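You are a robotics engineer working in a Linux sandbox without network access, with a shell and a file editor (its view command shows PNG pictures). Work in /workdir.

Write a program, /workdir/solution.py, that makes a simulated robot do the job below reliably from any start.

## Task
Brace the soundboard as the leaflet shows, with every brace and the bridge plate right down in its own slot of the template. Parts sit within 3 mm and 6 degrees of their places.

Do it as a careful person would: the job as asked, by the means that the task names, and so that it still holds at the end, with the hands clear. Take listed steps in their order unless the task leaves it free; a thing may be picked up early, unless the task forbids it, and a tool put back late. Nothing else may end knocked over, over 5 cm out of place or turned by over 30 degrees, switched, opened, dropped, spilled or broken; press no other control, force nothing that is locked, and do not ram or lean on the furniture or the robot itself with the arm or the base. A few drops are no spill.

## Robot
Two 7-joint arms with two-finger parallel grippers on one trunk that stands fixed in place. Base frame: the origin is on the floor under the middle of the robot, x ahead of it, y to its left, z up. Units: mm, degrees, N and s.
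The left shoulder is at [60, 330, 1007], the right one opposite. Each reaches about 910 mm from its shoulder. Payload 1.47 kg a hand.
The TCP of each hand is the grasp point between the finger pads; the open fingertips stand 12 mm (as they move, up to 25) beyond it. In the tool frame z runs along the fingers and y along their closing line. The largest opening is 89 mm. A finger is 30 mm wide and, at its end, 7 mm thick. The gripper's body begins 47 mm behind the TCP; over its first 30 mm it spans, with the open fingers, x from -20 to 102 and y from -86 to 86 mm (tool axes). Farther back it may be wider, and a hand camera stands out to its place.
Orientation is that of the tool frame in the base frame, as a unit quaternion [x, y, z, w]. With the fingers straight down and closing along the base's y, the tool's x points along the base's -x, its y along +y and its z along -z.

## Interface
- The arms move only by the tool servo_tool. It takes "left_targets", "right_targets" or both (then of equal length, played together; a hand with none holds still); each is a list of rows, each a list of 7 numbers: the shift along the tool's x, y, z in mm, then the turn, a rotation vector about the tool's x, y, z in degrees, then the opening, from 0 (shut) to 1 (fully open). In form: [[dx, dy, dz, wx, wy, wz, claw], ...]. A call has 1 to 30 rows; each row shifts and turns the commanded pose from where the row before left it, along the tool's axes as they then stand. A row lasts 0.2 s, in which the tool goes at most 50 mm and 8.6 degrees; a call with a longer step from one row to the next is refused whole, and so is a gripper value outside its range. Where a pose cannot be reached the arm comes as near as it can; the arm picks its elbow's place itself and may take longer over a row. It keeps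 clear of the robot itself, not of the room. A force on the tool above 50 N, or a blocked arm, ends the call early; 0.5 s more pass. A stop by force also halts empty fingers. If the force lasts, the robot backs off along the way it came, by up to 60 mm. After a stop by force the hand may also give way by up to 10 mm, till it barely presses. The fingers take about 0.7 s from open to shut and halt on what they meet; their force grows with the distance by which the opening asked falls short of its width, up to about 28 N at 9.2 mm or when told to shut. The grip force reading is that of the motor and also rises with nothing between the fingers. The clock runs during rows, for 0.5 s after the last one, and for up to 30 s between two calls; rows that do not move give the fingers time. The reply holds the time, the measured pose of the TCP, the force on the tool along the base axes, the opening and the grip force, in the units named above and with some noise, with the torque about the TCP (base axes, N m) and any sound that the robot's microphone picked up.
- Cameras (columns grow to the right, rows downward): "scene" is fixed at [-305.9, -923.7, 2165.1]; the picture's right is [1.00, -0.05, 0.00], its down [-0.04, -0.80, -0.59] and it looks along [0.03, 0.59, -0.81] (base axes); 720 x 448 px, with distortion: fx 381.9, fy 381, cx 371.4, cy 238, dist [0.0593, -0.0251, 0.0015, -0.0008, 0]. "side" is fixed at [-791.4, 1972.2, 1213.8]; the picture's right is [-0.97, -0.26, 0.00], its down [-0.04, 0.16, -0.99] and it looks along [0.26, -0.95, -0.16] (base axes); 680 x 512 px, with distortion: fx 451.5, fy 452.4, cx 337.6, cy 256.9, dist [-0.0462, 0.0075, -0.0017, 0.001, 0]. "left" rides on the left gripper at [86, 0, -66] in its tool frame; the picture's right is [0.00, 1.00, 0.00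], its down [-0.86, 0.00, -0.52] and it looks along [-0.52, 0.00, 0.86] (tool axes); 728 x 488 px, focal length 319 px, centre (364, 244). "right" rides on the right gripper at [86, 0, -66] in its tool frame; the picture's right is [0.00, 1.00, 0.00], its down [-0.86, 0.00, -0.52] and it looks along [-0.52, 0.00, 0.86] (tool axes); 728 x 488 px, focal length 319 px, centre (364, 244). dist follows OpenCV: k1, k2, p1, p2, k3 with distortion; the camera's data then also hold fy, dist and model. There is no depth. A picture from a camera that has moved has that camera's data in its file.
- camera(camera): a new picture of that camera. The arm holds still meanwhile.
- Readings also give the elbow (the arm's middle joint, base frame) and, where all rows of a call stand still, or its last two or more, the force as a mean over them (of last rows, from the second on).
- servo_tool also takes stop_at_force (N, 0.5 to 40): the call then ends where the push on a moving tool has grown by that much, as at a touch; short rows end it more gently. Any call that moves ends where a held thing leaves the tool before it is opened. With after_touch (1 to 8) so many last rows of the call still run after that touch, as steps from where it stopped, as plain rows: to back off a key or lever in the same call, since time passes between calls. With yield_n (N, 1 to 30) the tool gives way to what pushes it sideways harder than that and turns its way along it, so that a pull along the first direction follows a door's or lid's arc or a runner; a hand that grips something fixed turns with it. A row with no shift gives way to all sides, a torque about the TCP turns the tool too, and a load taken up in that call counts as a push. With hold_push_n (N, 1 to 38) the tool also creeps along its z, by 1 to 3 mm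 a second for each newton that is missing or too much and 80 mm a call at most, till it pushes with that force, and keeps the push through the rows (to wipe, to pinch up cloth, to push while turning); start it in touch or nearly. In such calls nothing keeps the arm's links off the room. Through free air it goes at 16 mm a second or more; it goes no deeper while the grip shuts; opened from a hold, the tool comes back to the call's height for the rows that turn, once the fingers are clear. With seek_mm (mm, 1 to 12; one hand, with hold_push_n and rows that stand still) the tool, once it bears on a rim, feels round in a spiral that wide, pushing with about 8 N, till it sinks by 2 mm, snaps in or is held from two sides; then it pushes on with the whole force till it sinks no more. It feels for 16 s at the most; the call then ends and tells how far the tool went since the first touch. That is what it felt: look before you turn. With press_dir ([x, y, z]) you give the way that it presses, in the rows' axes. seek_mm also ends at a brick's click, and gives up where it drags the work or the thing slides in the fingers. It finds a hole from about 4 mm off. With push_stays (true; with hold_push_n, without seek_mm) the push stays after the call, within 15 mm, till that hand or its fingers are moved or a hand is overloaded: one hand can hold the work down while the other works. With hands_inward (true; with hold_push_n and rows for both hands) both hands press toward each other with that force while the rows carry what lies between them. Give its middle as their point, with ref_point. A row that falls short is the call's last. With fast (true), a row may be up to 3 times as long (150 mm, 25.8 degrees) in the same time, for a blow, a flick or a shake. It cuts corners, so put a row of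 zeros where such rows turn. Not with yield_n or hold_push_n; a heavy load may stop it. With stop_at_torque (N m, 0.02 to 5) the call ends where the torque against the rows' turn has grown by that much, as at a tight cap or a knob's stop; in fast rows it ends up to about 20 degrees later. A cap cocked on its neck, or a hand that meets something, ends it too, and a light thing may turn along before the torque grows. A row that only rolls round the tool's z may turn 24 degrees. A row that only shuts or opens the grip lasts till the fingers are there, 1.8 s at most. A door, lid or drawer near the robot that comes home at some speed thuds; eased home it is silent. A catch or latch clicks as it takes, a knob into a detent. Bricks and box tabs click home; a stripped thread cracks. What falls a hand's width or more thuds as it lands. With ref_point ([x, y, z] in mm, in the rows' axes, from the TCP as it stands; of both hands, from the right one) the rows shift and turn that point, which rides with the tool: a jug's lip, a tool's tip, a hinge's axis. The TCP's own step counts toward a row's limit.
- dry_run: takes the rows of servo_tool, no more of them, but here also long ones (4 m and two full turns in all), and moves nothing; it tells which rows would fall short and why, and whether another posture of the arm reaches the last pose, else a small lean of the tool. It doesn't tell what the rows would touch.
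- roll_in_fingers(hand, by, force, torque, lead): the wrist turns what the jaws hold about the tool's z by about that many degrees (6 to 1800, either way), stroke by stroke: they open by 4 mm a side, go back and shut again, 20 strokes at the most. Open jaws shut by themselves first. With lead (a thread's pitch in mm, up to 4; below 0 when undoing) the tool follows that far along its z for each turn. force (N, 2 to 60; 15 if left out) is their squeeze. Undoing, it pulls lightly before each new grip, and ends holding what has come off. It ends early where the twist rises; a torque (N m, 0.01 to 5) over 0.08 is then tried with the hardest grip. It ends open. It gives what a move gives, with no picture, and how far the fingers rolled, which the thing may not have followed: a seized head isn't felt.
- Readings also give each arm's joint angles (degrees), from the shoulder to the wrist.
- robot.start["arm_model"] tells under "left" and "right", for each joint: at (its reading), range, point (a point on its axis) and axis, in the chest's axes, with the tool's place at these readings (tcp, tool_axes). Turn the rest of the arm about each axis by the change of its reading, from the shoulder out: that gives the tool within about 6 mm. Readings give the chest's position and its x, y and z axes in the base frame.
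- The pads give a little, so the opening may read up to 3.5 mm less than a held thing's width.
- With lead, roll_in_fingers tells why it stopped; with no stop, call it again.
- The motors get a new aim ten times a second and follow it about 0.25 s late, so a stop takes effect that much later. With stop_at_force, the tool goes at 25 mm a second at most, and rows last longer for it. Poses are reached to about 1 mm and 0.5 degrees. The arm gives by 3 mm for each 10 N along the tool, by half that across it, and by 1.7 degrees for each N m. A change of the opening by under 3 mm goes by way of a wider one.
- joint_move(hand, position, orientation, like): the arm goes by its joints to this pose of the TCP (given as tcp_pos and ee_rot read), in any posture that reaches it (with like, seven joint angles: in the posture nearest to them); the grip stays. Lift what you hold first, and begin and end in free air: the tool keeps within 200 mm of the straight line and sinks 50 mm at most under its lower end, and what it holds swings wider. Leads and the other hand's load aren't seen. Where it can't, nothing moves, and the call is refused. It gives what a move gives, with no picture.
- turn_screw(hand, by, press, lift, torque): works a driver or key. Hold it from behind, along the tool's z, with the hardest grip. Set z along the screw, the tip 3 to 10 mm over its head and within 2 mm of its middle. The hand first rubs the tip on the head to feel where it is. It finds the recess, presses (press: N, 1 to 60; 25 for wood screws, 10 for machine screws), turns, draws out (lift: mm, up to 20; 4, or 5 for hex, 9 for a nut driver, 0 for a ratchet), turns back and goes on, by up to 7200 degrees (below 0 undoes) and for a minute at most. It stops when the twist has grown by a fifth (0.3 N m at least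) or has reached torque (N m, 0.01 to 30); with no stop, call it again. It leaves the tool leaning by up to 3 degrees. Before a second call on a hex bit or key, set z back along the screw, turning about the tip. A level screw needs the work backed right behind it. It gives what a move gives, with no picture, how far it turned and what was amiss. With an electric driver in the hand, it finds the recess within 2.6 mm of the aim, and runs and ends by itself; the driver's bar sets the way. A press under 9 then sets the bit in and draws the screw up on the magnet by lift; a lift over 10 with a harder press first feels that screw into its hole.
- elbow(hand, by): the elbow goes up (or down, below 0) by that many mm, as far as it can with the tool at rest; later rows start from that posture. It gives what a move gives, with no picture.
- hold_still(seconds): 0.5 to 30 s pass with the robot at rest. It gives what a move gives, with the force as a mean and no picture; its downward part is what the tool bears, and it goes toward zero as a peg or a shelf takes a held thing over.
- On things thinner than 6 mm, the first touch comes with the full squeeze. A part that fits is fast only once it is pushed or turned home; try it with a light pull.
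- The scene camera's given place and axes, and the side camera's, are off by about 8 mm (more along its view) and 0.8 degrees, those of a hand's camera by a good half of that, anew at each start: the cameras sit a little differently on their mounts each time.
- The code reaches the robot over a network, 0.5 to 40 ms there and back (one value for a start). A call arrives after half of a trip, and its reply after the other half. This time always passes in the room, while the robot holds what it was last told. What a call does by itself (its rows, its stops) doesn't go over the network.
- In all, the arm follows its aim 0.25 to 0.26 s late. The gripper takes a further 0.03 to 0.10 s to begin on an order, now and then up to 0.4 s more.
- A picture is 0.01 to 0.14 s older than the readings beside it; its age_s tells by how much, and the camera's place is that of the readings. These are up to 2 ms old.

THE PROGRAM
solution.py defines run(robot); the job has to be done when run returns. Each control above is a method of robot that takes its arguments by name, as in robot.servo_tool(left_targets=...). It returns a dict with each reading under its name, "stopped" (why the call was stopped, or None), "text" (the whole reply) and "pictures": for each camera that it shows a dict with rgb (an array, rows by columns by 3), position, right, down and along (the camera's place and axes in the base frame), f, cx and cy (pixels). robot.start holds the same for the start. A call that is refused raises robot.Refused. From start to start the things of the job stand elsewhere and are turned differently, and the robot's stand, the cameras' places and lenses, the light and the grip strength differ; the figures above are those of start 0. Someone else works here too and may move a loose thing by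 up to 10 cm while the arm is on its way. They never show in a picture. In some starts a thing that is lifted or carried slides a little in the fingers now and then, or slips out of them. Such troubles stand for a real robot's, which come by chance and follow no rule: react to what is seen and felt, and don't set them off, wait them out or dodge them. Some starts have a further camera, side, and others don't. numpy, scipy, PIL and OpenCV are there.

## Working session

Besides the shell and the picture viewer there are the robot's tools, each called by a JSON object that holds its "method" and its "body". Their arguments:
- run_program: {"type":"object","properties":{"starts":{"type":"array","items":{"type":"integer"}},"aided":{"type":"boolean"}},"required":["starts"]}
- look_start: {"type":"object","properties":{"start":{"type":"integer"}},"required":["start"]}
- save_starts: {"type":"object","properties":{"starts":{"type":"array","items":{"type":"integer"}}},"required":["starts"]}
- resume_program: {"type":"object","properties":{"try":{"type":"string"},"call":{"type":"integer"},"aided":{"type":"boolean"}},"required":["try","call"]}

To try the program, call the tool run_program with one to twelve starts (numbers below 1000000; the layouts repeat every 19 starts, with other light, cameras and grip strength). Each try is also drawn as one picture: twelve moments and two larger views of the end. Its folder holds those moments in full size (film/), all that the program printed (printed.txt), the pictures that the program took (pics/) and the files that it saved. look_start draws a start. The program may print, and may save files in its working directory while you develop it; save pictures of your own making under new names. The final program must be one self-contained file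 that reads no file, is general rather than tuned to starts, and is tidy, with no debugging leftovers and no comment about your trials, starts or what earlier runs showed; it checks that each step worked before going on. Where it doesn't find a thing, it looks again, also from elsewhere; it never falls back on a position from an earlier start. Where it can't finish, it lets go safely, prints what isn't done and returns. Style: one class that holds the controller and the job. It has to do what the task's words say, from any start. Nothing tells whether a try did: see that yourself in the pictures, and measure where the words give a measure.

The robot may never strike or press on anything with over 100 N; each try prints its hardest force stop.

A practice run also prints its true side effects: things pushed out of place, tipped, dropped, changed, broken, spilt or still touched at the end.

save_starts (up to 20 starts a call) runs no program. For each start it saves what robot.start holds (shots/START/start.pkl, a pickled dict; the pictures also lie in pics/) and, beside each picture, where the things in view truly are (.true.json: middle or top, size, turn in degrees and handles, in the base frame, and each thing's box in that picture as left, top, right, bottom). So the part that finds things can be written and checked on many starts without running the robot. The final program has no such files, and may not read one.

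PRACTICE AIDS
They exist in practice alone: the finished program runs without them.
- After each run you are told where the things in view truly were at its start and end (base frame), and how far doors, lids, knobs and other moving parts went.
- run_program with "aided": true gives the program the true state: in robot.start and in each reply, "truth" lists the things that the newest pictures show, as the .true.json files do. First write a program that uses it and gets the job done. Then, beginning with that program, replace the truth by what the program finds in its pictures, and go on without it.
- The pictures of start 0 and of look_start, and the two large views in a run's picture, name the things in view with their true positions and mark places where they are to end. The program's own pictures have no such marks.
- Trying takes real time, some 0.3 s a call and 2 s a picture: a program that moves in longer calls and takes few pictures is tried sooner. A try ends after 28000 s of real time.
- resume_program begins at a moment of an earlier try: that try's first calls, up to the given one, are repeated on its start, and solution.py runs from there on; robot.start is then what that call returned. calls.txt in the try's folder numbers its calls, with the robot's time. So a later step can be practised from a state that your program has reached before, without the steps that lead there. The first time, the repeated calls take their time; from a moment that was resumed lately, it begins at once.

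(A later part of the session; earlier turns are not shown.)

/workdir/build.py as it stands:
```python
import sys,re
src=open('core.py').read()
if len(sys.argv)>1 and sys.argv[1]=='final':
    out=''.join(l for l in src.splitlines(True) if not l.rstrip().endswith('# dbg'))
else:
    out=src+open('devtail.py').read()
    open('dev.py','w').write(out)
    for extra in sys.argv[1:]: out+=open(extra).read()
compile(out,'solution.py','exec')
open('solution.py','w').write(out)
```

```bash
cd /workdir; sed -n 900,1373p core.py
```

```text
    def grips(part, quarters, offsets):
        """The ways to hold a part: the tool's pose in its frame, the width and depth of the hold, and a cost.

        On a brace that stands upright, the fingertips stay just clear of the template once it is seated.
        On a plate that lies aslant, the tool may follow only a share of the slant, turned about the low edge.
        """
        kind, flat = part.kind, part.kind == PLATE
        frame, across, tall = underside(kind, quarters)
        slant = roll_of(part.pose) if flat and abs(roll_of(part.pose)) > 8 else 0
        edge = pose((0, -np.sign(slant) * across / 2, 0))
        for heading, offset, tilt, roll in itertools.product((0, 180), offsets, TILTS, {0, slant / 2, slant}):
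            if kind == BRIDGING and quarters == 0 and abs(offset - NOTCH_AT) < 30:
                continue
            lowest = -PLATE_OVERREACH - 0.1 * abs(tilt) if flat else 1 if quarters % 2 else TEMPLATE + 1.5
            tool = frame @ edge @ pose(roll=-roll) @ inv(edge) @ pose((offset, 0, 0), heading) @ tips_at(lowest, tilt, across)
            cost = abs(tilt) * (0.4 if tall > 14 else 1) + abs(offset) * {PLATE: 1, BRIDGING: 0.3}.get(kind, 0.12)
            yield tool, across, tall - lowest, cost + abs(slant - roll) + abs(roll) / 3

    def room(self, points, skip):
        """How far points are from the other parts and from the steps of the board."""
        others = [distance_to(part, points) for part in self.loose + self.placed if part is not skip]
        return np.min(others + [distance_to_steps(points)], 0)

    def crowding(self, tool, opening, skip):
        """A cost for how near the fingers come to other things."""
        tip, half = fingertip(opening), opening / 2
        points = apply(tool, [(x, side * (half + y), tip - z) for x in (-15, -7, 0, 7, 15) for side in (-1, 1)
                              for y, z in FINGER_PROFILE])
        room = self.room(points, skip).min()
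        return 12 * max(0, 3 - room) + 60 * (room < 0.5)

    def effort(self, hand, tool):
        """A cost for working at a pose; infinite where the arm can't."""
        stretches, rolls = zip(*(self.strain(hand, raised(tool, up)) for up in (0, 60)))
        if max(stretches) > MAX_STRETCH:
            return np.inf
        failures = sum(other == hand and norm(untwist(inv(tool) @ at)) < 15 for other, at in self.failed)
        return (max(0, max(stretches) - 612) * 0.5 + max(0, MIN_STRETCH - min(stretches)) * 0.3
                + max(0, rolls[0] - 140) * 0.5 + max(0, rolls[0] - 165) * 2 + 30 * failures)

    def transfers(self, part, quarters, goals, hands=tuple(HANDS), offsets=None):
        """The ways for one hand to take a part to one of the goals, the cheapest first."""
        if offsets is None:
            limit = 22 if part.kind == PLATE else min(100, SIZES[part.kind][0] / 2 - 14)
            offsets = np.linspace(-limit, limit, 2 * int(limit // 9) + 1)
        jobs = []
        for (grip, width, depth, cost), hand in itertools.product(self.grips(part, quarters, offsets), hands):
            taking = self.effort(hand, part.pose @ grip)
            for goal in goals if taking < np.inf else ():
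                swing = abs(wrap(heading_of(goal @ grip) - heading_of(part.pose @ grip)))
                total = cost + taking + self.effort(hand, goal @ grip) + 0.01 * swing
                if total < np.inf:
                    jobs.append(Record(part=part, hand=hand, grip=grip, width=width, depth=depth, goal=goal, cost=total))
        jobs = sorted(jobs, key=lambda job: job.cost)[:120]
        for job in jobs:
            lifts = job.depth - SIZES[PLATE][2] + np.array([0, TEMPLATE]) if part.kind == PLATE else (0, 0)
            for at, lift, gap in zip((part.pose, job.goal), lifts, (GRASP_GAP, RELEASE_GAP)):
                job.cost += self.crowding(raised(at @ job.grip, lift), job.width + gap, part)
        return sorted(jobs, key=lambda job: job.cost)

    def handovers(self, part, goals):
        """The ways for one hand to pick up a toppled brace and for the other to take it over a quarter turn on."""
        length, quarters = SIZES[part.kind][0], quarter_turns(part.kind, part.pose)
        up = 1 if quarters < 3 else -1
        middle = apply(inv(self.template["left"]), (self.shoulder["left"] + self.shoulder["right"]) / 2) + (460, 0, 0)
        place = (min(middle[0], LEAFLET_X - 10 - length / 2), middle[1], HANDOVER_HEIGHT)
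        offsets = np.arange(21, min(length / 2, 70), 12)
        for (giver, taker), yaw, end in itertools.product(itertools.permutations(HANDS), (0, -25, 25), (1, -1)):
            yaw += 0 if up == HANDS[giver] else 180
            held = Record(kind=part.kind, pose=pose(place, yaw, roll=90 * quarters - 45 * up))
            firsts = self.transfers(part, quarters, [held.pose], [giver], end * offsets)
            seconds = self.transfers(held, (quarters - up) % 4, goals, [taker], -end * offsets) if firsts else []
            for first, second in itertools.product(firsts[:8], seconds[:8]):
                axis = [(0, 0, 15), (0, 0, -30)]
                if np.min(end * (apply(first.grip, axis) - apply(second.grip, axis))[:, 0]) > 41:
                    yield first, second

    @staticmethod
    def relay_spots(kind, quarters=0):
        """Flat, free places to lay a part down on its way: the board's margin, or the still empty template."""
        spots = [((-175, -100, BOARD), 90)]
        if kind in X_BRACES:
            spots = [((-40, y, TEMPLATE), 0) for y in (-192, 215)]
        elif SIZES[kind][0] < 100:
            spots += [((-168, -35, BOARD), 90), ((-162, -35, BOARD), 55), ((-162, -35, BOARD), 125)]
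        return [pose(at, yaw + turn) @ inv(underside(kind, quarters)[0]) for at, yaw in spots for turn in (0, 180)]

    def plans(self, part, goals):
        """The sequences of jobs that take a part toward the goals; one that is upside down first goes on its side."""
        quarters = quarter_turns(part.kind, part.pose)
        if quarters == 2:
            goals = self.relay_spots(part.kind, 1)
        return list(self.handovers(part, goals)) if quarters else [(job,) for job in self.transfers(part, 0, goals)[:1]]

    def choose(self, kind, slot):
        """The part to move next for a slot, and the jobs that bring it there or to a relay spot on the way.

        A bridging brace that lies across the notched one's slot is first laid aside.
        """
        goals = [slot] if kind in (*X_BRACES, PLATE) else [slot, slot @ pose(yaw=180)]
        parts = [part for part in self.loose if part.kind == kind]
        parts = [part for part in parts if on_board(part.pose[:3, 3])] or parts
        covers = [part for part in self.loose if part.kind == BRIDGING and distance_to(part, (0, 0, 12)) < 12]
        if kind == NOTCHED and covers:
            parts, goals = covers, self.relay_spots(BRIDGING)
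        options = [(sum(job.cost for job in jobs), jobs) for part in parts for jobs in self.plans(part, goals)]
        if min((cost for cost, _ in options), default=np.inf) > 45:
            for spot in self.relay_spots(kind):
                onward = self.transfers(Record(kind=kind, pose=spot), 0, goals)
                options += [(sum(job.cost for job in jobs) + onward[0].cost + 35, jobs)
                            for part in parts if onward for jobs in self.plans(part, [spot])]
            for part in parts:
                quarters = quarter_turns(part.kind, part.pose)
                spots = self.relay_spots(part.kind, quarters)
                if quarters and all(norm((spot - part.pose)[:2, 3]) > 40 for spot in spots):
                    options += [(job.cost + 110, (job,)) for job in self.transfers(part, quarters, spots)[:1]]
        jobs = min(options, key=lambda option: option[0], default=(0, ()))[1]
        for job in jobs: dbg("plan", kind, job.hand, "cost", job.cost, "from", P(job.part.pose), "to", P(job.goal), "grip", P(job.grip))  # dbg
        return jobs[0].part if jobs else next(iter(parts), None), jobs

    def awkwardness(self, part):
        """A cost for picking a part up where it lies."""
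        jobs = self.transfers(part, quarter_turns(part.kind, part.pose), [part.pose])
        return jobs[0].cost if jobs else 300

    def touches(self, part):
        """The ways to put the shut fingertips on a part's top."""
        frame, _, tall = underside(part.kind, quarter_turns(part.kind, part.pose))
        along = bearing(part.pose[:2, 0])
        for hand, aside in itertools.product(HANDS, (0, -5, 5)):
            spot = apply(part.pose @ frame, (0, aside, tall))
            outward = self.outward(hand, spot)
            for heading, tilt in ((along, 0), (along + 180, 0), (outward, 15), (outward, 30)):
                tool = pose(spot, heading) @ tips_at(0, tilt, 0)
                cost = self.effort(hand, tool) + self.crowding(raised(tool, -2.5), 0, part) + tilt + abs(aside)
                yield Record(hand=hand, tool=tool, cost=cost)

    def slides(self, part, touch):
        """The ways to drag a part over its support, each with a cost for the way and for picking it up after."""
        body, centre = apply(part.pose, solid_edges(part.kind)[0]), pose(part.pose[:3, 3])
        body[:, 2] = np.maximum(body[:, 2], body[:, 2].min() + 2.5)
        turns = (0, -40, 40) if SIZES[part.kind][0] < 100 else (0,)
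        for direction, distance, turn in itertools.product(range(0, 360, 30), (20, 45, 80), turns):
            shift = apply(pose(yaw=direction), (distance, 0, 0))
            motions = [centre @ pose(share * shift, share * turn) @ inv(centre)
                       for share in np.linspace(0, 1, distance // 5 + 1)[1:]]
            hits = sum((self.room(apply(motion, body), part) < 0.2).sum() for motion in motions)
            cost = 2 * hits + 0.15 * (distance + abs(turn)) + self.effort(touch.hand, motions[-1] @ touch.tool)
            if cost < 100:
                ends = [Record(kind=part.kind, pose=motions[index] @ part.pose) for index in (-2, -1)]
                yield Record(motion=motions[-1], cost=cost + np.mean([self.awkwardness(end) for end in ends]))

    @staticmethod
    def behind(part, tool, direction):
        """The tool drawn back against a direction till its shut fingertips can pass down beside a part."""
        tips = np.array([apply(raised(tool, z), (x, y, fingertip(0)))
                         for x in (-15, 0, 15) for y in (-7, 7) for z in range(-15, 16, 3)])
        shifts = np.outer(np.arange(4, 60, 2), -direction / norm(direction))
        return next((pose(shift) @ tool for shift in shifts if distance_to(part, tips + shift).min() > 2), tool)

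    @staticmethod
    def route(job):
        """The tool's way from the part to above its goal; it keeps the part's ends away from the leaflet."""
        part, half = job.part, SIZES[job.part.kind][0] / 2
        gap = untwist(inv(job.goal) @ part.pose)
        if part.kind != PLATE and norm(gap[:2]) < 8 and abs(gap[5]) < 5:
            lifted = at_least(raised(part.pose, 3), TEMPLATE + 3)
            return [at @ job.grip for at in (lifted, at_least(job.goal, lifted[2, 3]))]
        start = at_least(raised(part.pose, 20), CARRY_HEIGHT + abs(part.pose[2, 0]) * half)
        back = pose((min(0, LEAFLET_X - half - abs(job.grip[0, 3]) - start[0, 3]), 0, 0)) @ start
        if in_air(part.pose):
            back = back @ pose(roll=roll_of(job.goal) - roll_of(back))
        return [at @ job.grip for at in (start, back, at_least(job.goal, CARRY_HEIGHT))]

    def refuge(self, job):
        """Where a part is set down if its goal can't be reached: where it lay, or else on a relay spot."""
        if not in_air(job.part.pose):
            return job.part.pose
        spots = self.relay_spots(job.part.kind, quarter_turns(job.part.kind, job.goal))
        return min(spots, key=lambda spot: self.effort(job.hand, spot @ job.grip))

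    # ---- Handling ----

    def holds(self, job):
        return -4 < self.readings[job.hand + "_gripper_width"] - job.width < 1.5

    def grasp(self, job, approach, opening):
        """Brings the open fingers over the part and shuts them; tells whether they hold it.

        On the plate they shut no farther than their full force needs, so that they can't snap it on edge.
        """
        hand, target = job.hand, job.part.pose @ job.grip
        self.move(hand, approach, opening=opening, step=8)
        down = False
        for force in (5, 12):
            if not down:
                self.move(hand, target, step=3, stop_at_force=force)
                down = norm(self.tool(hand)[:3, 3] - target[:3, 3]) < job.depth - 1.5
        if down:
            self.set_fingers(hand, job.width - FULL_SQUEEZE if job.part.kind == PLATE else 0)
            x, _, z, _, pitch, _ = untwist(inv(target) @ self.tool(hand))
            dbg("gripped", self.readings[hand + "_gripper_width"], self.readings[hand + "_grasp_force"], self.readings[hand + "_force"], "rel", untwist(inv(target) @ self.tool(hand)))  # dbg
            if self.holds(job):
                job.grip = job.grip @ twist((x, 0, z, 0, pitch, 0))
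                return True
            self.set_fingers(hand, opening)
        dbg("GRASP FAILED", untwist(inv(target) @ self.tool(hand)), self.readings[hand + "_gripper_width"], self.readings["text"][-300:])  # dbg
        self.move(hand, approach, step=8)
        return False

    def take(self, job):
        """Checks that the way is in reach and that the part still lies where it was seen, then grips it."""
        hand, part = job.hand, job.part
        self.use(hand)
        hover = raised(part.pose @ job.grip, 60)
        way = [part.pose @ job.grip, *self.route(job), job.goal @ job.grip]
        if not (self.travel(hand, hover) and self.reachable(hand, *way)):
            self.settle_arm(hand, hover)
            if not (self.move(hand, hover) and self.reachable(hand, *way)):
                return False
        view = self.picture(hand)
        fresh = self.refine(part.kind, part.seen, [view])
        dbg("fresh", view.n, untwist(inv(part.seen) @ fresh.pose), fresh.support, fresh.count)  # dbg
        if fresh.support < 0.55 or fresh.count < 12:
            dbg("NOT THERE")  # dbg
            return False
        part.pose = squared(part.kind, self.refine(part.kind, fresh.pose, [view] + part.views).pose)
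        held = self.grasp(job, raised(part.pose @ job.grip, 24), job.width + GRASP_GAP)
        if not held and part.kind != PLATE and 0.26 < abs(part.seen[2, 2]) < 0.7:
            self.stand_up(job)
        return held

    def carry(self, job):
        """Lifts the part and brings it over its goal, or else over a refuge; tells whether it is still held."""
        hand, way = job.hand, self.route(job)
        self.move(hand, way[0], step=12)
        if self.holds(job) and not self.move(hand, *way[1:], step=22, turn=6) and self.holds(job):
            self.failed.append((hand, job.part.pose @ job.grip))
            self.settle_arm(hand, way[-1])
            if not self.move(hand, way[-1], step=22, turn=6) and self.holds(job):
                job.goal = self.refuge(job)
                over = at_least(raised(job.goal, 20), CARRY_HEIGHT) @ job.grip
                if not self.move(hand, way[1], over, step=22, turn=6) and self.holds(job):
                    raise RuntimeError(f"the {hand} arm is stuck")
        return self.holds(job)

    def hand_over(self, first, second):
        """Has the other hand take the part out of the one that holds it."""
        second.part.pose = self.tool(first.hand) @ inv(first.grip)
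        target, opening = second.part.pose @ second.grip, second.width + 18
        self.travel(second.hand, target @ pose((0, 0, -80)), opening)
        if not (self.holds(first) and self.grasp(second, target @ pose((0, 0, -25)), opening)):
            self.move(second.hand, target @ pose((0, 0, -80)))
            self.park(second.hand)
            return False
        self.set_fingers(first.hand, first.width + 12)
        self.move(first.hand, self.tool(first.hand) @ pose((0, 0, -70)), step=15)
        self.park(first.hand)
        return True

    def press(self, job, offset, entry):
        """Lowers the part at an offset from its goal till it bears; gives the height at which it stays."""
        hand, target = job.hand, job.goal @ pose((*offset, 0)) @ job.grip
        height = self.tool(hand)[2, 3] - target[2, 3]
        lift = min(entry, height + 2)
        self.move(hand, raised(self.tool(hand), lift - height), raised(target, lift), raised(target, -3),
                  step=1.2, stop_at_force=8)
        dbg("touch", offset, self.tool(hand)[2, 3] - target[2, 3], untwist(inv(job.goal) @ self.tool(hand) @ inv(job.grip)), self.readings[hand + "_force"], self.readings[hand + "_ft_torque"])  # dbg
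        return self.tool(hand)[2, 3] - target[2, 3]

    def set_down(self, job, in_slot):
        """Lowers the part, feels for the way into its slot if it stays high, rubs it home and lets go."""
        hand, kind = job.hand, job.part.kind
        target, feel = job.goal @ job.grip, in_slot and kind != PLATE
        entry = min(22 if kind in (BRIDGING, PLATE) else 11, self.tool(hand)[2, 3] - target[2, 3])
        for stage in np.linspace(self.tool(hand)[2, 3] - target[2, 3], entry, 4)[1:]:
            self.move(hand, raised(target, stage), step=6, stop_at_force=8)
        best = np.zeros(2)
        lowest = height = self.press(job, best, entry)
        shifts = iter(probes(kind, height) if feel else ())
        while height > 1 and self.holds(job) and (shift := next(shifts, None)):
            height = self.press(job, best + shift, entry)
            if height < lowest - 1.2:
                best, lowest, shifts = best + shift, height, iter(probes(kind, height))
        if height > lowest + 0.5:
            height = self.press(job, best, entry)
        if feel and -0.2 < height < 3:
            self.move(hand, *[job.goal @ pose((best[0] + shift, best[1], height - 2)) @ job.grip
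                              for shift in (0, 1.5, -1.5, 0)], step=0.8)
            dbg("wiggle", untwist(inv(job.goal) @ self.tool(hand) @ inv(job.grip)), self.readings[hand + "_force"])  # dbg
        self.set_fingers(hand, job.width + RELEASE_GAP)
        self.move(hand, raised(self.tool(hand), 30), step=8)

    def touch_down(self, hand, touch, depth, force):
        """Lowers the shut fingertips onto a part, by at most the depth beyond where they should meet it."""
        self.use(hand)
        self.travel(hand, raised(touch, 45), 0)
        self.move(hand, raised(touch, 6), step=8, stop_at_force=15)
        self.move(hand, raised(touch, -depth), step=1.2, stop_at_force=force)

    def rub_home(self, job, start):
        """Pushes the plate along and down into its slot with the shut fingers; tells whether it is down."""
        hand = job.hand
        touch = pose(yaw=heading_of(job.grip)) @ tips_at(SIZES[PLATE][2], np.degrees(np.arcsin(job.grip[2, 0])), 0)
        self.touch_down(hand, start @ touch, 1.5, 10)
        shifts = ((0, 0), (1.5, 0), (0, 1.5), (-1.5, 0), (0, -1.5), (0, 0))
        self.move(hand, *[job.goal @ pose((*shift, -1.5)) @ touch for shift in shifts], step=1.2, turn=1)
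        height = self.tool(hand)[2, 3] - (job.goal @ touch)[2, 3]
        dbg("rub", height, self.readings[hand + "_force"], self.readings[hand + "_gripper_width"])  # dbg
        self.move(hand, raised(self.tool(hand), 30), step=8)
        return height < 1.5

    def stand_up(self, job):
        """Squeezes the upper half of a brace that leans half over, which brings it onto a narrow face."""
        hand, part = job.hand, job.part
        target = raised(part.pose @ pose((0, 0, -3 * np.sign(part.seen[2, 2]))) @ job.grip, 6.5)
        dbg("DRAG STAND UP", P(part.seen))  # dbg
        self.move(hand, raised(target, 20), opening=job.width + 2 * GRASP_GAP, step=8)
        self.move(hand, target, step=4, stop_at_force=5)
        self.set_fingers(hand, 0)
        self.set_fingers(hand, job.width + GRASP_GAP)
        self.move(hand, raised(self.tool(hand), 30), step=8)

    def drag_clear(self, part, needed):
        """Drags a part that is hard to get at to a better place nearby; gives that place, or None if it stays.

        A part that didn't follow the fingertips on its top is pushed from behind, and after that gripped as it lies.
        """
        others = [(hand, at) for hand, at in self.failed if distance_to(part, at[:3, 3]) > 30]
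        bearable = np.inf if needed else self.awkwardness(part) + 30 * (len(self.failed) - len(others)) - 45
        touch = min(self.touches(part), key=lambda way: way.cost)
        if bearable < 0 or touch.cost == np.inf:
            return None
        slide = min(self.slides(part, touch), key=lambda way: way.cost, default=None)
        earlier = sum(norm(part.pose[:2, 3] - spot) < 7 for spot in self.dragged) % 3
        self.dragged.append(part.pose[:2, 3])
        if slide is None or slide.cost > bearable or (earlier == 2 and not needed):
            dbg("NO DRAG", bearable, slide and slide.cost, earlier)  # dbg
            return None
        dbg("DRAG", earlier, part.kind, touch.hand, "bearable", bearable, "touch", touch.cost, "slide", slide.cost, P(part.pose), "to", P(slide.motion @ part.pose))  # dbg
        self.failed = others
        spot = (slide.motion @ part.pose)[:3, 3]
        start = self.behind(part, touch.tool, spot - part.pose[:3, 3]) if earlier == 1 else touch.tool
        self.touch_down(touch.hand, start, 25, 4)
        pressed = raised(self.tool(touch.hand), -3 if start is touch.tool else 0.7)
        self.move(touch.hand, pressed, slide.motion @ pressed, step=4, turn=3, stop_at_force=20)
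        self.move(touch.hand, raised(self.tool(touch.hand), 30), step=8)
        return spot

    def inspect(self, hand, kind, slot):
        """Looks from two sides whether a part is right down in its slot; one that only lies there is listed loose."""
        along = bearing(slot[:2, 0])
        heading = min((along, along + 180), key=lambda h: abs(wrap(h - heading_of(self.tool(hand)))))
        distance = 130 + 0.3 * SIZES[kind][0]
        views = [self.look(hand, slot[:3, 3], heading, distance, aside=side * 0.3 * distance) for side in (-1, 1)]
        dbg_truth(self, hand, slot[:3, 3])  # dbg
        if self.seated(kind, slot, views):
            return "seated"
        guess = raised(slot, 3)
        fit = fit_edges(cues_for(kind, guess), guess, views, (3, 3, 3, 0, 2, 3), (5, 3, 1.5, 1))
        dbg("near?", untwist(inv(slot) @ fit.pose), fit.support, fit.count)  # dbg
        if fit.support < (0.7 if kind == PLATE else 0.9) or fit.count < 30 or fit.pose[2, 3] < -2:
            return "missing"
        self.list_loose(kind, fit.pose, views)
        return "loose"

    def let_go(self, hand):
        """Sets down whatever the hand holds, right where it is."""
        if self.loaded(hand):
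            here = self.tool(hand)
            self.move(hand, raised(here, BENCH + 25 - here[2, 3]), step=3, stop_at_force=5)
            self.set_fingers(hand, self.readings[hand + "_gripper_width"] + 10)
            self.move(hand, raised(self.tool(hand), 40), step=8)

    # ---- The job ----

    def attempt(self, jobs, slot):
        """Carries out a plan. Gives the job with which it ended, and the pose in which it left the part."""
        job = jobs[0]
        gap = untwist(inv(slot) @ job.part.pose)
        if job.part.kind == PLATE and norm(gap[:2]) < 8 and gap[2] < 7 and norm(gap[3:]) < 10:
            job.goal = slot
            return job, slot if self.rub_home(job, job.part.pose) else None
        if not self.take(job):
            self.failed.append((job.hand, job.part.pose @ job.grip))
            return job, None
        held = self.carry(job)
        if held and len(jobs) > 1 and job.goal is not job.part.pose:
            if self.hand_over(*jobs):
                job = jobs[1]
            else:
                self.failed.append((jobs[1].hand, jobs[1].part.pose @ jobs[1].grip))
                job.part.pose, job.goal = job.goal, job.part.pose
            held = self.carry(job)
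        if not held:
            dbg("LOST", (self.tool(job.hand) @ inv(job.grip))[:3, 3])  # dbg
            return job, None
        in_slot = norm(job.goal[:3, 3] - slot[:3, 3]) < 1
        self.set_down(job, in_slot)
        if in_slot and job.part.kind == PLATE and not self.rub_home(job, slot):
            return job, None
        return job, job.goal

    def fill(self, kind, slot):
        """Brings a part a step nearer to its slot, and seeks it anew if it isn't where it should be then."""
        part, jobs = self.choose(kind, slot)
        self.loose = [other for other in self.loose if other is not part]
        elsewhere = part is not None and part.kind == kind and norm((part.pose - slot)[:2, 3]) > 8
        spot = self.drag_clear(part, not jobs) if elsewhere else None
        if jobs and spot is None:
            job, left_at = self.attempt(jobs, slot)
            kind, spot = part.kind, (self.tool(job.hand) @ inv(job.grip))[:3, 3]
            if left_at is not None and norm((left_at - slot)[:3, 3]) > 1:
                self.list_loose(kind, left_at)
                return
            state = "missing" if left_at is None else self.inspect(job.hand, kind, slot)
            if state == "seated":
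                self.placed.append(Record(kind=kind, pose=slot, hand=job.hand))
            if state != "missing":
                return
        if spot is None or not self.search(kind, spot):
            self.search_everywhere(kind)

    def review(self):
        """Looks over the whole board and strikes off the parts that are not down in their slots.

        While there are loose parts, one of them may hide a short placed part; that one then stays listed.
        """
        views = self.views_around(np.array([0.0, 15, 0]), 270)
        for part in [part for part in self.placed if not self.seated(part.kind, part.pose, views)]:
            state = self.inspect(part.hand, part.kind, part.pose)
            if state != "seated":
                self.placed = [other for other in self.placed if other is not part]
            lost = state == "missing" and not self.search(part.kind, part.pose[:3, 3])
            if lost and self.loose and part.kind not in X_BRACES:
                self.placed.append(part)

    def open_slots(self):
        return [index for index, (_, x, y, _) in enumerate(SLOTS)
                if not any(np.allclose(part.pose[:2, 3], (x, y)) for part in self.placed)]

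    def fill_slots(self):
        """Works on the first open slot till a look over the whole board shows none."""
        tries = collections.Counter()
        while self.open_slots():
            index = self.open_slots()[0]
            kind, x, y, yaw = SLOTS[index]
            tries[index] += 1
            if tries[index] > MAX_TRIES:
                raise RuntimeError(f"the {kind} could not be set")
            dbg("=====", kind)  # dbg
            self.fill(kind, pose((x, y, 0), yaw))
            if not self.open_slots() or (index in self.open_slots() and tries[index] % 3 == 0):
                self.review()

    def run(self):
        try:
            self.find_template()
            for hand in ("right", "left"):
                self.calibrate(hand)
                self.survey(hand)
            self.fill_slots()
        except (RuntimeError, self.robot.Refused) as trouble:
            print("Stopped:", trouble)
            for hand in HANDS:
                self.let_go(hand)
        for hand in HANDS:
            self.park(hand)
        missing = [SLOTS[index][0] for index in self.open_slots()]
        print("Not set: " + ", ".join(missing) if missing else "All the parts are down in their slots.")


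def run(robot):
    Bracer(robot).run()
```

```bash
cd /workdir; cp core.py core_v7.py; cat drops.py d_brace.py d_plate.py; cat plan_test.py | head -60; python3 build.py drops.py d_brace.py && echo built
```

```text
# ---------------- development only: drops the same part again and again along its way ----------------
_carry, _fill = Bracer.carry, Bracer.fill
MAX_TRIES = 200
def _dropping_carry(self, job):
    if not hasattr(self, "rng"):
        self.rng = np.random.default_rng(SEED + int(abs(self.robot.start["left_tcp_pos"][0] * 10 + self.robot.start["right_tcp_pos"][1] * 1000)))
        self.left, self.origins = {}, {}
    index = self.open_slots()[0]; kind, x, y, yaw = SLOTS[index]
    self.left.setdefault(index, DROPS.get(index, 0))
    origin = self.origins.setdefault(index, job.part.pose)
    if kind == job.part.kind and self.left[index] > 0 and quarter_turns(kind, job.part.pose) == 0 and not in_air(job.part.pose):
        hand, way = job.hand, self.route(job)
        self.move(hand, way[0], step=12)
        if not self.holds(job): return False
        self.left[index] -= 1
        dbg("DROPPED-RECOVERED after", self.since); self.since = 0
        a, b = P(origin), np.array([x, y, 0, yaw])
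        now = bearing(job.part.pose[:2, 0]); turn = wrap(yaw - a[3]) if kind in (*X_BRACES, PLATE) else wrap(2 * (yaw - a[3])) / 2
        flip = 180 * (kind not in (*X_BRACES, PLATE) and abs(wrap(now - a[3] - turn / 2)) > 90)
        def at(s): return pose((*(a[:2] + s * (b[:2] - a[:2])), CARRY_HEIGHT), a[3] + s * turn + flip) @ job.grip
        s = self.rng.uniform(SHARE, 1.0); ds = 44 / norm(b[:2] - a[:2])
        if self.move(hand, at_least(way[0], at(0)[2, 3]), at(s - 1.3 * ds), step=22, turn=6):
            rows = self.rows(hand, [at(s + 0.7 * ds)], 23, 6, True)
            for row in rows[-3:]: row[6] = (job.width + 25) / 89
            self.opening[hand] = job.width + 25
            self.servo(hand, rows)
        else:
            self.set_fingers(hand, job.width + 25)
        self.move(hand, raised(self.tool(hand), 15))
        self.set_fingers(hand, 0)
        dbg("DROPPED", job.part.kind, s, P(self.tool(hand) @ inv(job.grip)))
        return self.holds(job)
    return _carry(self, job)
def _counting_fill(self, kind, slot):
    self.since = getattr(self, "since", 0) + 1
    if self.since > 11: raise RuntimeError("no recovery")
    if self.open_slots()[0] > LAST: raise RuntimeError("test over")
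    n = len(self.placed)
    _fill(self, kind, slot)
    if len(self.placed) > n: dbg("DROPPED-PLACED after", self.since); self.since = 0
Bracer.carry, Bracer.fill = _dropping_carry, _counting_fill
class _D(dict):
    def get(s, index, default): return int(index != 2 and np.random.default_rng().random() < 0.7)
DROPS, LAST, SEED, SHARE = _D(), 11, 0, 0.25
DROPS, LAST, SEED, SHARE = {2: 7}, 2, 0, 0.35
import sys,json,pickle,io,contextlib,time,numpy as np
import dev; from dev import *
dev.dbg=lambda *a:None
cross={0:(666,70),1:(616,26),2:(672,-30),3:(622,14),4:(620,-30),5:(682,-76),6:(664,-28),7:(616,76),8:(564,-124),9:(662,26),10:(674,-76),11:(668,-28),12:(674,-132),13:(420,-74),14:(666,-76),15:(678,-86),16:(616,20),17:(616,-128),18:(620,-88)}
class R: pass
def setup(s):
    r=R(); r.start=pickle.load(open(f'shots/{s}/start.pkl','rb')); b=Bracer(r)
    x,y=cross[s]; T=pose((round((x-20)/50)*50+20,round((y-20)/50)*50+20,761)); b.template={h:T for h in HANDS}
    seen={}
    for cam in ('scene','left','right','side'):
        try: th=json.load(open(f'shots/{s}/pics/000_{cam}.true.json'))['things']
        except FileNotFoundError: continue
        for t in th:
            if t['name'] in SIZES: seen[tuple(t['centre'])]=t
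    for t in seen.values():
        k=t['name']; c=apply(inv(T),t['centre']); c[2]=REST if k==PLATE else BENCH
        b.list_loose(k,pose(c,t['yaw']+(90 if k==PLATE else 0)))
    return b
if __name__=='__main__':
  rng=np.random.default_rng(int(sys.argv[3])); shift=float(sys.argv[4])
  for s in range(int(sys.argv[1]),19,int(sys.argv[2])):
    b=setup(s); out=[]; t0=time.time()
    for p in b.loose:
        a=rng.uniform(0,2*np.pi); d=np.array([np.cos(a),np.sin(a),0])*shift
        q=pose(d)@p.pose
        if shift and distance_to_board(apply(q,[(SIZES[p.kind][0]*u,0,10) for u in (-.5,0,.5)])).min()>25: p.pose=q
    for kind,x,y,yaw in SLOTS:
        slot=pose((x,y,0),yaw); w=''
        for _ in range(3):
            jobs=b.choose(kind,slot)[1] or None
            if jobs is None: w+='NONE'+str([np.round(p.pose[:2,3]+b.template['left'][:2,3]).tolist() for p in b.loose if p.kind==kind]); break
            j=jobs[0]; b.loose=[p for p in b.loose if p is not j.part]; w+=f'{j.hand[0]}{j.cost:.0f}'; a=b.awkwardness(j.part); w+=f'!{a:.0f}'*int(a>30)
            if norm(j.goal[:3,3]-slot[:3,3])<1: break
            b.list_loose(kind,j.goal); w+='>'
        b.placed.append(Record(kind=kind,pose=slot)); out.append(w)
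    print(s,b.template['left'][:2,3],' '.join(out),f'{time.time()-t0:.0f}s',flush=True)
built
```

```bash
cd /workdir; (timeout 500 python3 plan_test.py 0 2 1 0 > /tmp/p0.txt 2>&1 &) ; timeout 500 python3 plan_test.py 1 2 1 80 > /tmp/p1.txt 2>&1; sleep 20; cat /tmp/p0.txt /tmp/p1.txt
```

```text
0 [670.  70.] l0 r32 r26 l0 l1 l10 r0 l7 l26 r0 r16 r1 24s
2 [670. -30.] l0 r17 r8 l0 l0 r15 r0 l17 r0>l11 r0 r8 r6 27s
4 [620. -30.] l19 r13 r0 l0 l0 r9 r0 l14 r22 r0 r1 r1 11s
6 [670. -30.] l0 r17 r12 l0 l1 r15 r0 l17 r1>l11 r0 r8 r6 23s
8 [ 570. -130.] l0 r25 r0 l0 l0 r0 r0 r2 r2 r0 r1 r1 13s
10 [670. -80.] l3 r13 r2 l25 l2 r12 r0 l38 r28 r0 r4 r6 12s
12 [ 670. -130.] l5 r33!30 r12 l0 l4 r7 r0 r12 r16 r0 r1 r14 12s
14 [670. -80.] l3 r13 r2 l0 l2 r10 r1 l31 r28 r0 r3 r1 11s
16 [620.  20.] l0 r23 r6 l0 l1 r18 r0 l7 r1>l5 r0 r1 r1 23s
18 [620. -80.] l0 r11 r0 l0 l0 r4 r0 r16 r12 r0 r1 r3 14s
1 [620.  20.] l0 r31 r6 l1 l1 l4 r5 l7 r0>l5 r0 r1 r1 35s
3 [620.  20.] l2 r25 r6 l0 l1 l4 r0 l7 r1>l5 r0 r2 r1 28s
5 [670. -80.] l17 r13 r20 l0 l3 r13 r1 r11 r28 r0 r4 r13 13s
7 [620.  70.] l0 l11 r14 l0 l0 r24 r0 l2 l9 r0 r1 r3 13s
9 [670.  20.] l1 r2>r21 r17 l0 l1 r27 r0 l14 r1>l10 r0 r11 r3 30s
11 [670. -30.] l0 r2>r17 r8 l1 l45!135 r15 r0 l17 r0>l11 r13 r16 r1 27s
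13 [420. -80.] l0 r27 r31 l0 l10 r7 r12 l0 r0 r0 r1 r10 17s
15 [670. -80.] l25 r13 r2 l2 l3 r11 r0 r19 r28 r0 r4 r7 12s
17 [ 620. -130.] l2 r9 r6 l4 l0 r2 r0 l1>r1 r10 r9 r13 r1 18s
```

{"method": "run_program", "body": {"starts": [1024,1026,1030,1031,1032,1033,1034,1035], "aided": true}}

```text
start 1024: the program ran to its end; ended at 1350 s after 694 calls; force stops 0; side effects: none; picture: runs/024_start1024/film.png
truly, at the start (base frame, mm): notched brace middle [621.0, 176.0, 748.0], turned 5.0 degrees; bridging brace middle [645.0, -406.0, 748.0], turned 0.0 degrees; wide brace middle [656.0, 245.0, 748.0], turned -7.0 degrees; long tone bar middle [619.0, 405.0, 748.0], turned 15.0 degrees; short tone bar middle [534.0, 320.0, 748.0], turned 4.0 degrees; finger brace middle [529.0, -434.0, 748.0], turned 3.0 degrees; stub brace middle [552.0, -484.0, 748.0], turned 6.0 degrees; stub brace middle [682.0, -467.0, 748.0], turned 25.0 degrees; finger brace middle [467.0, -536.0, 748.0], turned -117.0 degrees; stub brace middle [480.0, -473.0, 748.0], turned -4.0 degrees; stub brace middle [672.0, -514.0, 748.0], turned -21.0 degrees; bridge plate middle [624.0, -594.0, 755.0], turned -96.0 degrees
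truly, at the end (base frame, mm): notched brace middle [594.0, -104.0, 769.0], turned -45.0 degrees; bridging brace middle [646.0, -104.0, 769.0], turned -135.0 degrees; wide brace middle [620.0, -293.0, 769.0], turned 0.0 degrees; long tone bar middle [613.0, 17.0, 769.0], turned 158.0 degrees; short tone bar middle [664.0, 50.0, 769.0], turned -21.0 degrees; finger brace middle [710.0, -108.0, 769.0], turned -25.0 degrees; stub brace middle [684.0, -249.0, 769.0], turned 90.0 degrees; stub brace middle [494.0, -58.0, 769.0], turned -155.0 degrees; finger brace middle [529.0, -108.0, 769.0], turned 25.0 degrees; stub brace middle [556.0, -249.0, 769.0], turned -90.0 degrees; stub brace middle [746.0, -57.0, 769.0], turned -25.0 degrees; bridge plate middle [620.0, -67.0, 762.0], turned -90.0 degrees; plate rest middle [624.0, -594.0, 747.0], turned -96.0 degrees
All the parts are down in their slots.
cpu 361.284453043 calls 694

start 1026: the program ran to its end; ended at 1108 s after 636 calls; force stops 0; side effects: none; picture: runs/024_start1026/film.png
truly, at the start (base frame, mm): notched brace middle [626.0, 371.0, 748.0], turned -2.0 degrees; bridging brace middle [628.0, -217.0, 748.0], turned -1.0 degrees; wide brace middle [578.0, 431.0, 748.0], turned -1.0 degrees; long tone bar middle [590.0, 474.0, 748.0], turned 0.0 degrees; short tone bar middle [503.0, 595.0, 748.0], turned -82.0 degrees; finger brace middle [550.0, -277.0, 748.0], turned -64.0 degrees; stub brace middle [614.0, -262.0, 748.0], turned -6.0 degrees; stub brace middle [700.0, -265.0, 748.0], turned 10.0 degrees; finger brace middle [499.0, -376.0, 748.0], turned -3.0 degrees; stub brace middle [643.0, -349.0, 748.0], turned -16.0 degrees; stub brace middle [772.0,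 -291.0, 748.0], turned 10.0 degrees; bridge plate middle [661.0, -415.0, 755.0], turned -98.0 degrees
truly, at the end (base frame, mm): notched brace middle [643.0, 96.0, 769.0], turned -45.0 degrees; bridging brace middle [696.0, 97.0, 769.0], turned -135.0 degrees; wide brace middle [670.0, -93.0, 769.0], turned 0.0 degrees; long tone bar middle [663.0, 218.0, 769.0], turned -21.0 degrees; short tone bar middle [713.0, 249.0, 769.0], turned -21.0 degrees; finger brace middle [761.0, 92.0, 769.0], turned -25.0 degrees; stub brace middle [796.0, 143.0, 769.0], turned -25.0 degrees; stub brace middle [545.0, 142.0, 769.0], turned 25.0 degrees; finger brace middle [580.0, 92.0, 769.0], turned -155.0 degrees; stub brace middle [606.0, -49.0, 769.0], turned -90.0 degrees; stub brace middle [734.0, -49.0, 769.0], turned 90.0 degrees; bridge plate middle [669.0, 133.0, 762.0], turned -90.0 degrees; plate rest middle [661.0, -415.0, 747.0], turned -98.0 degrees; clamp bar middle [820.0, -740.0, 748.0], turned -90.0 degrees
All the parts are down in their slots.
cpu 199.46276766399998 calls 636

start 1030: the program ran to its end; ended at 1802 s after 907 calls; force stops 0; side effects: none; picture: runs/024_start1030/film.png
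truly, at the start (base frame, mm): notched brace middle [577.0, 288.0, 748.0], turned -178.0 degrees; bridging brace middle [677.0, -323.0, 748.0], turned 2.0 degrees; wide brace middle [536.0, 323.0, 748.0], turned -2.0 degrees; long tone bar middle [605.0, 501.0, 748.0], turned 174.0 degrees; short tone bar middle [507.0, 402.0, 748.0], turned 169.0 degrees; finger brace middle [450.0, -367.0, 748.0], turned 6.0 degrees; stub brace middle [534.0, -358.0, 748.0], turned 3.0 degrees; stub brace middle [614.0, -378.0, 748.0], turned -14.0 degrees; finger brace middle [479.0, -422.0, 748.0], turned -6.0 degrees; stub brace middle [656.0, -448.0, 748.0], turned 1.0 degrees; stub brace middle [761.0, -402.0, 748.0], turned -22.0 degrees; bridge plate middle [625.0, -531.0, 755.0], turned -54.0 degrees
truly, at the end (base frame, mm): notched brace middle [594.0, -4.0, 769.0], turned -45.0 degrees; bridging brace middle [646.0, -4.0, 769.0], turned -135.0 degrees; wide brace middle [620.0, -193.0, 769.0], turned 0.0 degrees; long tone bar middle [613.0, 117.0, 769.0], turned 158.0 degrees; short tone bar middle [663.0, 149.0, 769.0], turned 158.0 degrees; finger brace middle [529.0, -9.0, 769.0], turned 25.0 degrees; stub brace middle [684.0, -149.0, 769.0], turned 90.0 degrees; stub brace middle [494.0, 43.0, 769.0], turned 25.0 degrees; finger brace middle [710.0, -9.0, 769.0], turned 155.0 degrees; stub brace middle [556.0, -149.0, 769.0], turned -90.0 degrees; stub brace middle [746.0, 42.0, 769.0], turned -25.0 degrees; bridge plate middle [620.0, 33.0, 762.0], turned -90.0 degrees; plate rest middle [624.0, -531.0, 747.0], turned -54.0 degrees
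All the parts are down in their slots.
cpu 464.835248581 calls 907

start 1031: the program ran to its end; ended at 1471 s after 798 calls; force stops 0; side effects: none; picture: runs/024_start1031/film.png
truly, at the start (base frame, mm): notched brace middle [652.0, 219.0, 748.0], turned -176.0 degrees; bridging brace middle [710.0, -368.0, 748.0], turned 0.0 degrees; wide brace middle [598.0, 286.0, 748.0], turned -177.0 degrees; long tone bar middle [657.0, 357.0, 748.0], turned -8.0 degrees; short tone bar middle [596.0, 464.0, 748.0], turned 37.0 degrees; finger brace middle [505.0, -427.0, 748.0], turned -9.0 degrees; stub brace middle [631.0, -435.0, 748.0], turned -4.0 degrees; stub brace middle [776.0, -434.0, 748.0], turned -39.0 degrees; finger brace middle [493.0, -491.0, 748.0], turned -29.0 degrees; stub brace middle [576.0, -499.0, 748.0], turned -14.0 degrees; stub brace middle [784.0, -485.0, 748.0], turned 13.0 degrees; bridge plate middle [701.0, -576.0, 755.0], turned -111.0 degrees; plate rest middle [701.0, -576.0, 747.0], turned -111.0 degrees
truly, at the end (base frame, mm): notched brace middle [644.0, -54.0, 769.0], turned -45.0 degrees; bridging brace middle [696.0, -53.0, 769.0], turned -135.0 degrees; wide brace middle [670.0, -244.0, 769.0], turned -180.0 degrees; long tone bar middle [663.0, 68.0, 769.0], turned -21.0 degrees; short tone bar middle [714.0, 99.0, 769.0], turned -21.0 degrees; finger brace middle [760.0, -58.0, 769.0], turned 155.0 degrees; stub brace middle [544.0, -8.0, 769.0], turned 25.0 degrees; stub brace middle [606.0, -199.0, 769.0], turned -90.0 degrees; finger brace middle [580.0, -59.0, 769.0], turned 25.0 degrees; stub brace middle [795.0, -8.0, 769.0], turned -25.0 degrees; stub brace middle [734.0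, -199.0, 769.0], turned 90.0 degrees; bridge plate middle [670.0, -17.0, 762.0], turned -90.0 degrees; plate rest middle [700.0, -576.0, 747.0], turned -111.0 degrees
All the parts are down in their slots.
cpu 314.566824424 calls 797

start 1032: the program ran to its end; ended at 1076 s after 624 calls; force stops 0; side effects: none; picture: runs/024_start1032/film.png
truly, at the start (base frame, mm): notched brace middle [639.0, 271.0, 748.0], turned 4.0 degrees; bridging brace middle [680.0, -311.0, 748.0], turned -2.0 degrees; wide brace middle [603.0, 329.0, 748.0], turned 1.0 degrees; long tone bar middle [707.0, 399.0, 748.0], turned -175.0 degrees; short tone bar middle [685.0, 488.0, 748.0], turned 39.0 degrees; finger brace middle [524.0, -368.0, 748.0], turned -47.0 degrees; stub brace middle [594.0, -364.0, 748.0], turned 4.0 degrees; stub brace middle [750.0, -352.0, 748.0], turned -10.0 degrees; finger brace middle [503.0, -473.0, 748.0], turned -164.0 degrees; stub brace middle [622.0, -445.0, 748.0], turned 11.0 degrees; stub brace middle [793.0, -396.0, 748.0], turned 11.0 degrees; bridge plate middle [766.0, -510.0, 755.0], turned -76.0 degrees
truly, at the end (base frame, mm): notched brace middle [644.0, -4.0, 769.0], turned -45.0 degrees; bridging brace middle [697.0, -4.0, 769.0], turned -135.0 degrees; wide brace middle [670.0, -193.0, 769.0], turned -180.0 degrees; long tone bar middle [662.0, 118.0, 769.0], turned 159.0 degrees; short tone bar middle [714.0, 150.0, 769.0], turned -21.0 degrees; finger brace middle [761.0, -8.0, 769.0], turned 155.0 degrees; stub brace middle [796.0, 43.0, 769.0], turned -24.0 degrees; stub brace middle [734.0, -149.0, 769.0], turned 90.0 degrees; finger brace middle [579.0, -8.0, 769.0], turned 25.0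 degrees; stub brace middle [545.0, 43.0, 769.0], turned 25.0 degrees; stub brace middle [606.0, -149.0, 769.0], turned 90.0 degrees; bridge plate middle [669.0, 33.0, 762.0], turned -90.0 degrees; plate rest middle [766.0, -510.0, 747.0], turned -76.0 degrees
All the parts are down in their slots.
cpu 127.11521807099999 calls 624

start 1033: the program ran to its end; ended at 1371 s after 747 calls; force stops 0; side effects: none; picture: runs/024_start1033/film.png
truly, at the start (base frame, mm): notched brace middle [604.0, 386.0, 748.0], turned -1.0 degrees; bridging brace middle [632.0, -213.0, 748.0], turned 1.0 degrees; wide brace middle [562.0, 440.0, 748.0], turned -2.0 degrees; long tone bar middle [626.0, 494.0, 748.0], turned 12.0 degrees; short tone bar middle [504.0, 591.0, 748.0], turned -16.0 degrees; finger brace middle [543.0, -339.0, 748.0], turned 4.0 degrees; stub brace middle [487.0, -276.0, 748.0], turned 26.0 degrees; stub brace middle [682.0, -290.0, 748.0], turned 11.0 degrees; finger brace middle [468.0, -366.0, 748.0], turned 71.0 degrees; stub brace middle [577.0, -282.0, 748.0], turned -23.0 degrees; stub brace middle [766.0, -343.0, 748.0], turned -73.0 degrees; bridge plate middle [586.0, -415.0, 755.0], turned -96.0 degrees; plate rest middle [586.0, -415.0, 747.0], turned -96.0 degrees
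truly, at the end (base frame, mm): notched brace middle [593.0, 96.0, 769.0], turned -45.0 degrees; bridging brace middle [646.0, 96.0, 769.0], turned -135.0 degrees; wide brace middle [620.0, -93.0, 769.0], turned 0.0 degrees; long tone bar middle [612.0, 217.0, 769.0], turned -21.0 degrees; short tone bar middle [664.0, 249.0, 769.0], turned -21.0 degrees; finger brace middle [530.0, 92.0, 769.0], turned 25.0 degrees; stub brace middle [495.0, 143.0, 769.0], turned 25.0 degrees; stub brace middle [684.0, -49.0, 769.0], turned 90.0 degrees; finger brace middle [710.0, 92.0, 769.0], turned 155.0 degrees; stub brace middle [746.0, 143.0, 769.0], turned -24.0 degrees; stub brace middle [556.0, -49.0, 769.0], turned -90.0 degrees; bridge plate middle [619.0, 133.0, 762.0], turned -90.0 degrees; plate rest middle [586.0, -415.0, 747.0], turned -96.0 degrees; clamp bar middle [770.0, -740.0, 748.0], turned -90.0 degrees; clamp bar middle [770.0, -795.0, 748.0], turned -90.0 degrees
All the parts are down in their slots.
cpu 259.941625774 calls 747

start 1034: the program ran to its end; ended at 926 s after 541 calls; force stops 0; side effects: none; picture: runs/024_start1034/film.png
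truly, at the start (base frame, mm): notched brace middle [542.0, 175.0, 748.0], turned -4.0 degrees; bridging brace middle [656.0, -403.0, 748.0], turned -1.0 degrees; wide brace middle [495.0, 217.0, 748.0], turned 0.0 degrees; long tone bar middle [474.0, 256.0, 748.0], turned 2.0 degrees; short tone bar middle [550.0, 387.0, 748.0], turned 117.0 degrees; finger brace middle [509.0, -440.0, 748.0], turned -2.0 degrees; stub brace middle [525.0, -473.0, 748.0], turned 8.0 degrees; stub brace middle [635.0, -471.0, 748.0], turned 11.0 degrees; finger brace middle [406.0, -496.0, 748.0], turned 25.0 degrees; stub brace middle [434.0, -414.0, 748.0], turned -3.0 degrees; stub brace middle [650.0, -526.0, 748.0], turned -32.0 degrees; bridge plate middle [490.0, -575.0, 755.0], turned -88.0 degrees; plate rest middle [490.0, -575.0, 747.0], turned -88.0 degrees
truly, at the end (base frame, mm): notched brace middle [544.0, -104.0, 769.0], turned -45.0 degrees; bridging brace middle [596.0, -103.0, 769.0], turned -135.0 degrees; wide brace middle [570.0, -293.0, 769.0], turned 0.0 degrees; long tone bar middle [562.0, 18.0, 769.0], turned -21.0 degrees; short tone bar middle [614.0, 49.0, 769.0], turned 159.0 degrees; finger brace middle [660.0, -109.0, 769.0], turned -25.0 degrees; stub brace middle [634.0, -249.0, 769.0], turned 90.0 degrees; stub brace middle [445.0, -57.0, 769.0], turned 24.0 degrees; finger brace middle [480.0, -109.0, 769.0], turned 25.0 degrees; stub brace middle [506.0, -249.0, 769.0], turned -90.0 degrees; stub brace middle [696.0, -57.0, 769.0], turned -25.0 degrees; bridge plate middle [570.0, -67.0, 762.0], turned -90.0 degrees; plate rest middle [490.0, -575.0, 747.0], turned -88.0 degrees
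All the parts are down in their slots.
cpu 170.209628235 calls 541

start 1035: the program ran to its end; ended at 2990 s after 1253 calls; force stops 0; side effects: none; picture: runs/024_start1035/film.png
truly, at the start (base frame, mm): notched brace middle [674.0, 331.0, 748.0], turned 5.0 degrees; bridging brace middle [730.0, -253.0, 748.0], turned 0.0 degrees; wide brace middle [569.0, 397.0, 748.0], turned -1.0 degrees; long tone bar middle [670.0, 433.0, 748.0], turned 180.0 degrees; short tone bar middle [614.0, 510.0, 748.0], turned -147.0 degrees; finger brace middle [503.0, -314.0, 748.0], turned 15.0 degrees; stub brace middle [629.0, -285.0, 748.0], turned 11.0 degrees; stub brace middle [734.0, -310.0, 748.0], turned 15.0 degrees; finger brace middle [525.0, -409.0, 748.0], turned 121.0 degrees; stub brace middle [598.0, -378.0, 748.0], turned 21.0 degrees; stub brace middle [696.0, -379.0, 748.0], turned -5.0 degrees; bridge plate middle [677.0, -458.0, 755.0], turned -63.0 degrees; plate rest middle [677.0, -458.0, 747.0], turned -63.0 degrees
truly, at the end (base frame, mm): notched brace middle [644.0, 46.0, 769.0], turned -45.0 degrees; bridging brace middle [697.0, 46.0, 769.0], turned -135.0 degrees; wide brace middle [670.0, -143.0, 769.0], turned 0.0 degrees; long tone bar middle [662.0, 168.0, 769.0], turned 158.0 degrees; short tone bar middle [713.0, 199.0, 769.0], turned 159.0 degrees; finger brace middle [579.0, 42.0, 769.0], turned 25.0 degrees; stub brace middle [796.0, 92.0, 769.0], turned -25.0 degrees; stub brace middle [734.0, -99.0, 769.0], turned 90.0 degrees; finger brace middle [760.0, 42.0, 769.0], turned 155.0 degrees; stub brace middle [544.0, 93.0, 769.0], turned -155.0 degrees; stub brace middle [750.0, -128.0,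 774.0], turned 5.0 degrees; bridge plate middle [669.0, 83.0, 762.0], turned -90.0 degrees; plate rest middle [677.0, -458.0, 747.0], turned -63.0 degrees
Stopped: no stub brace was found
Not set: stub brace
cpu 1246.4016024530001 calls 1253
```

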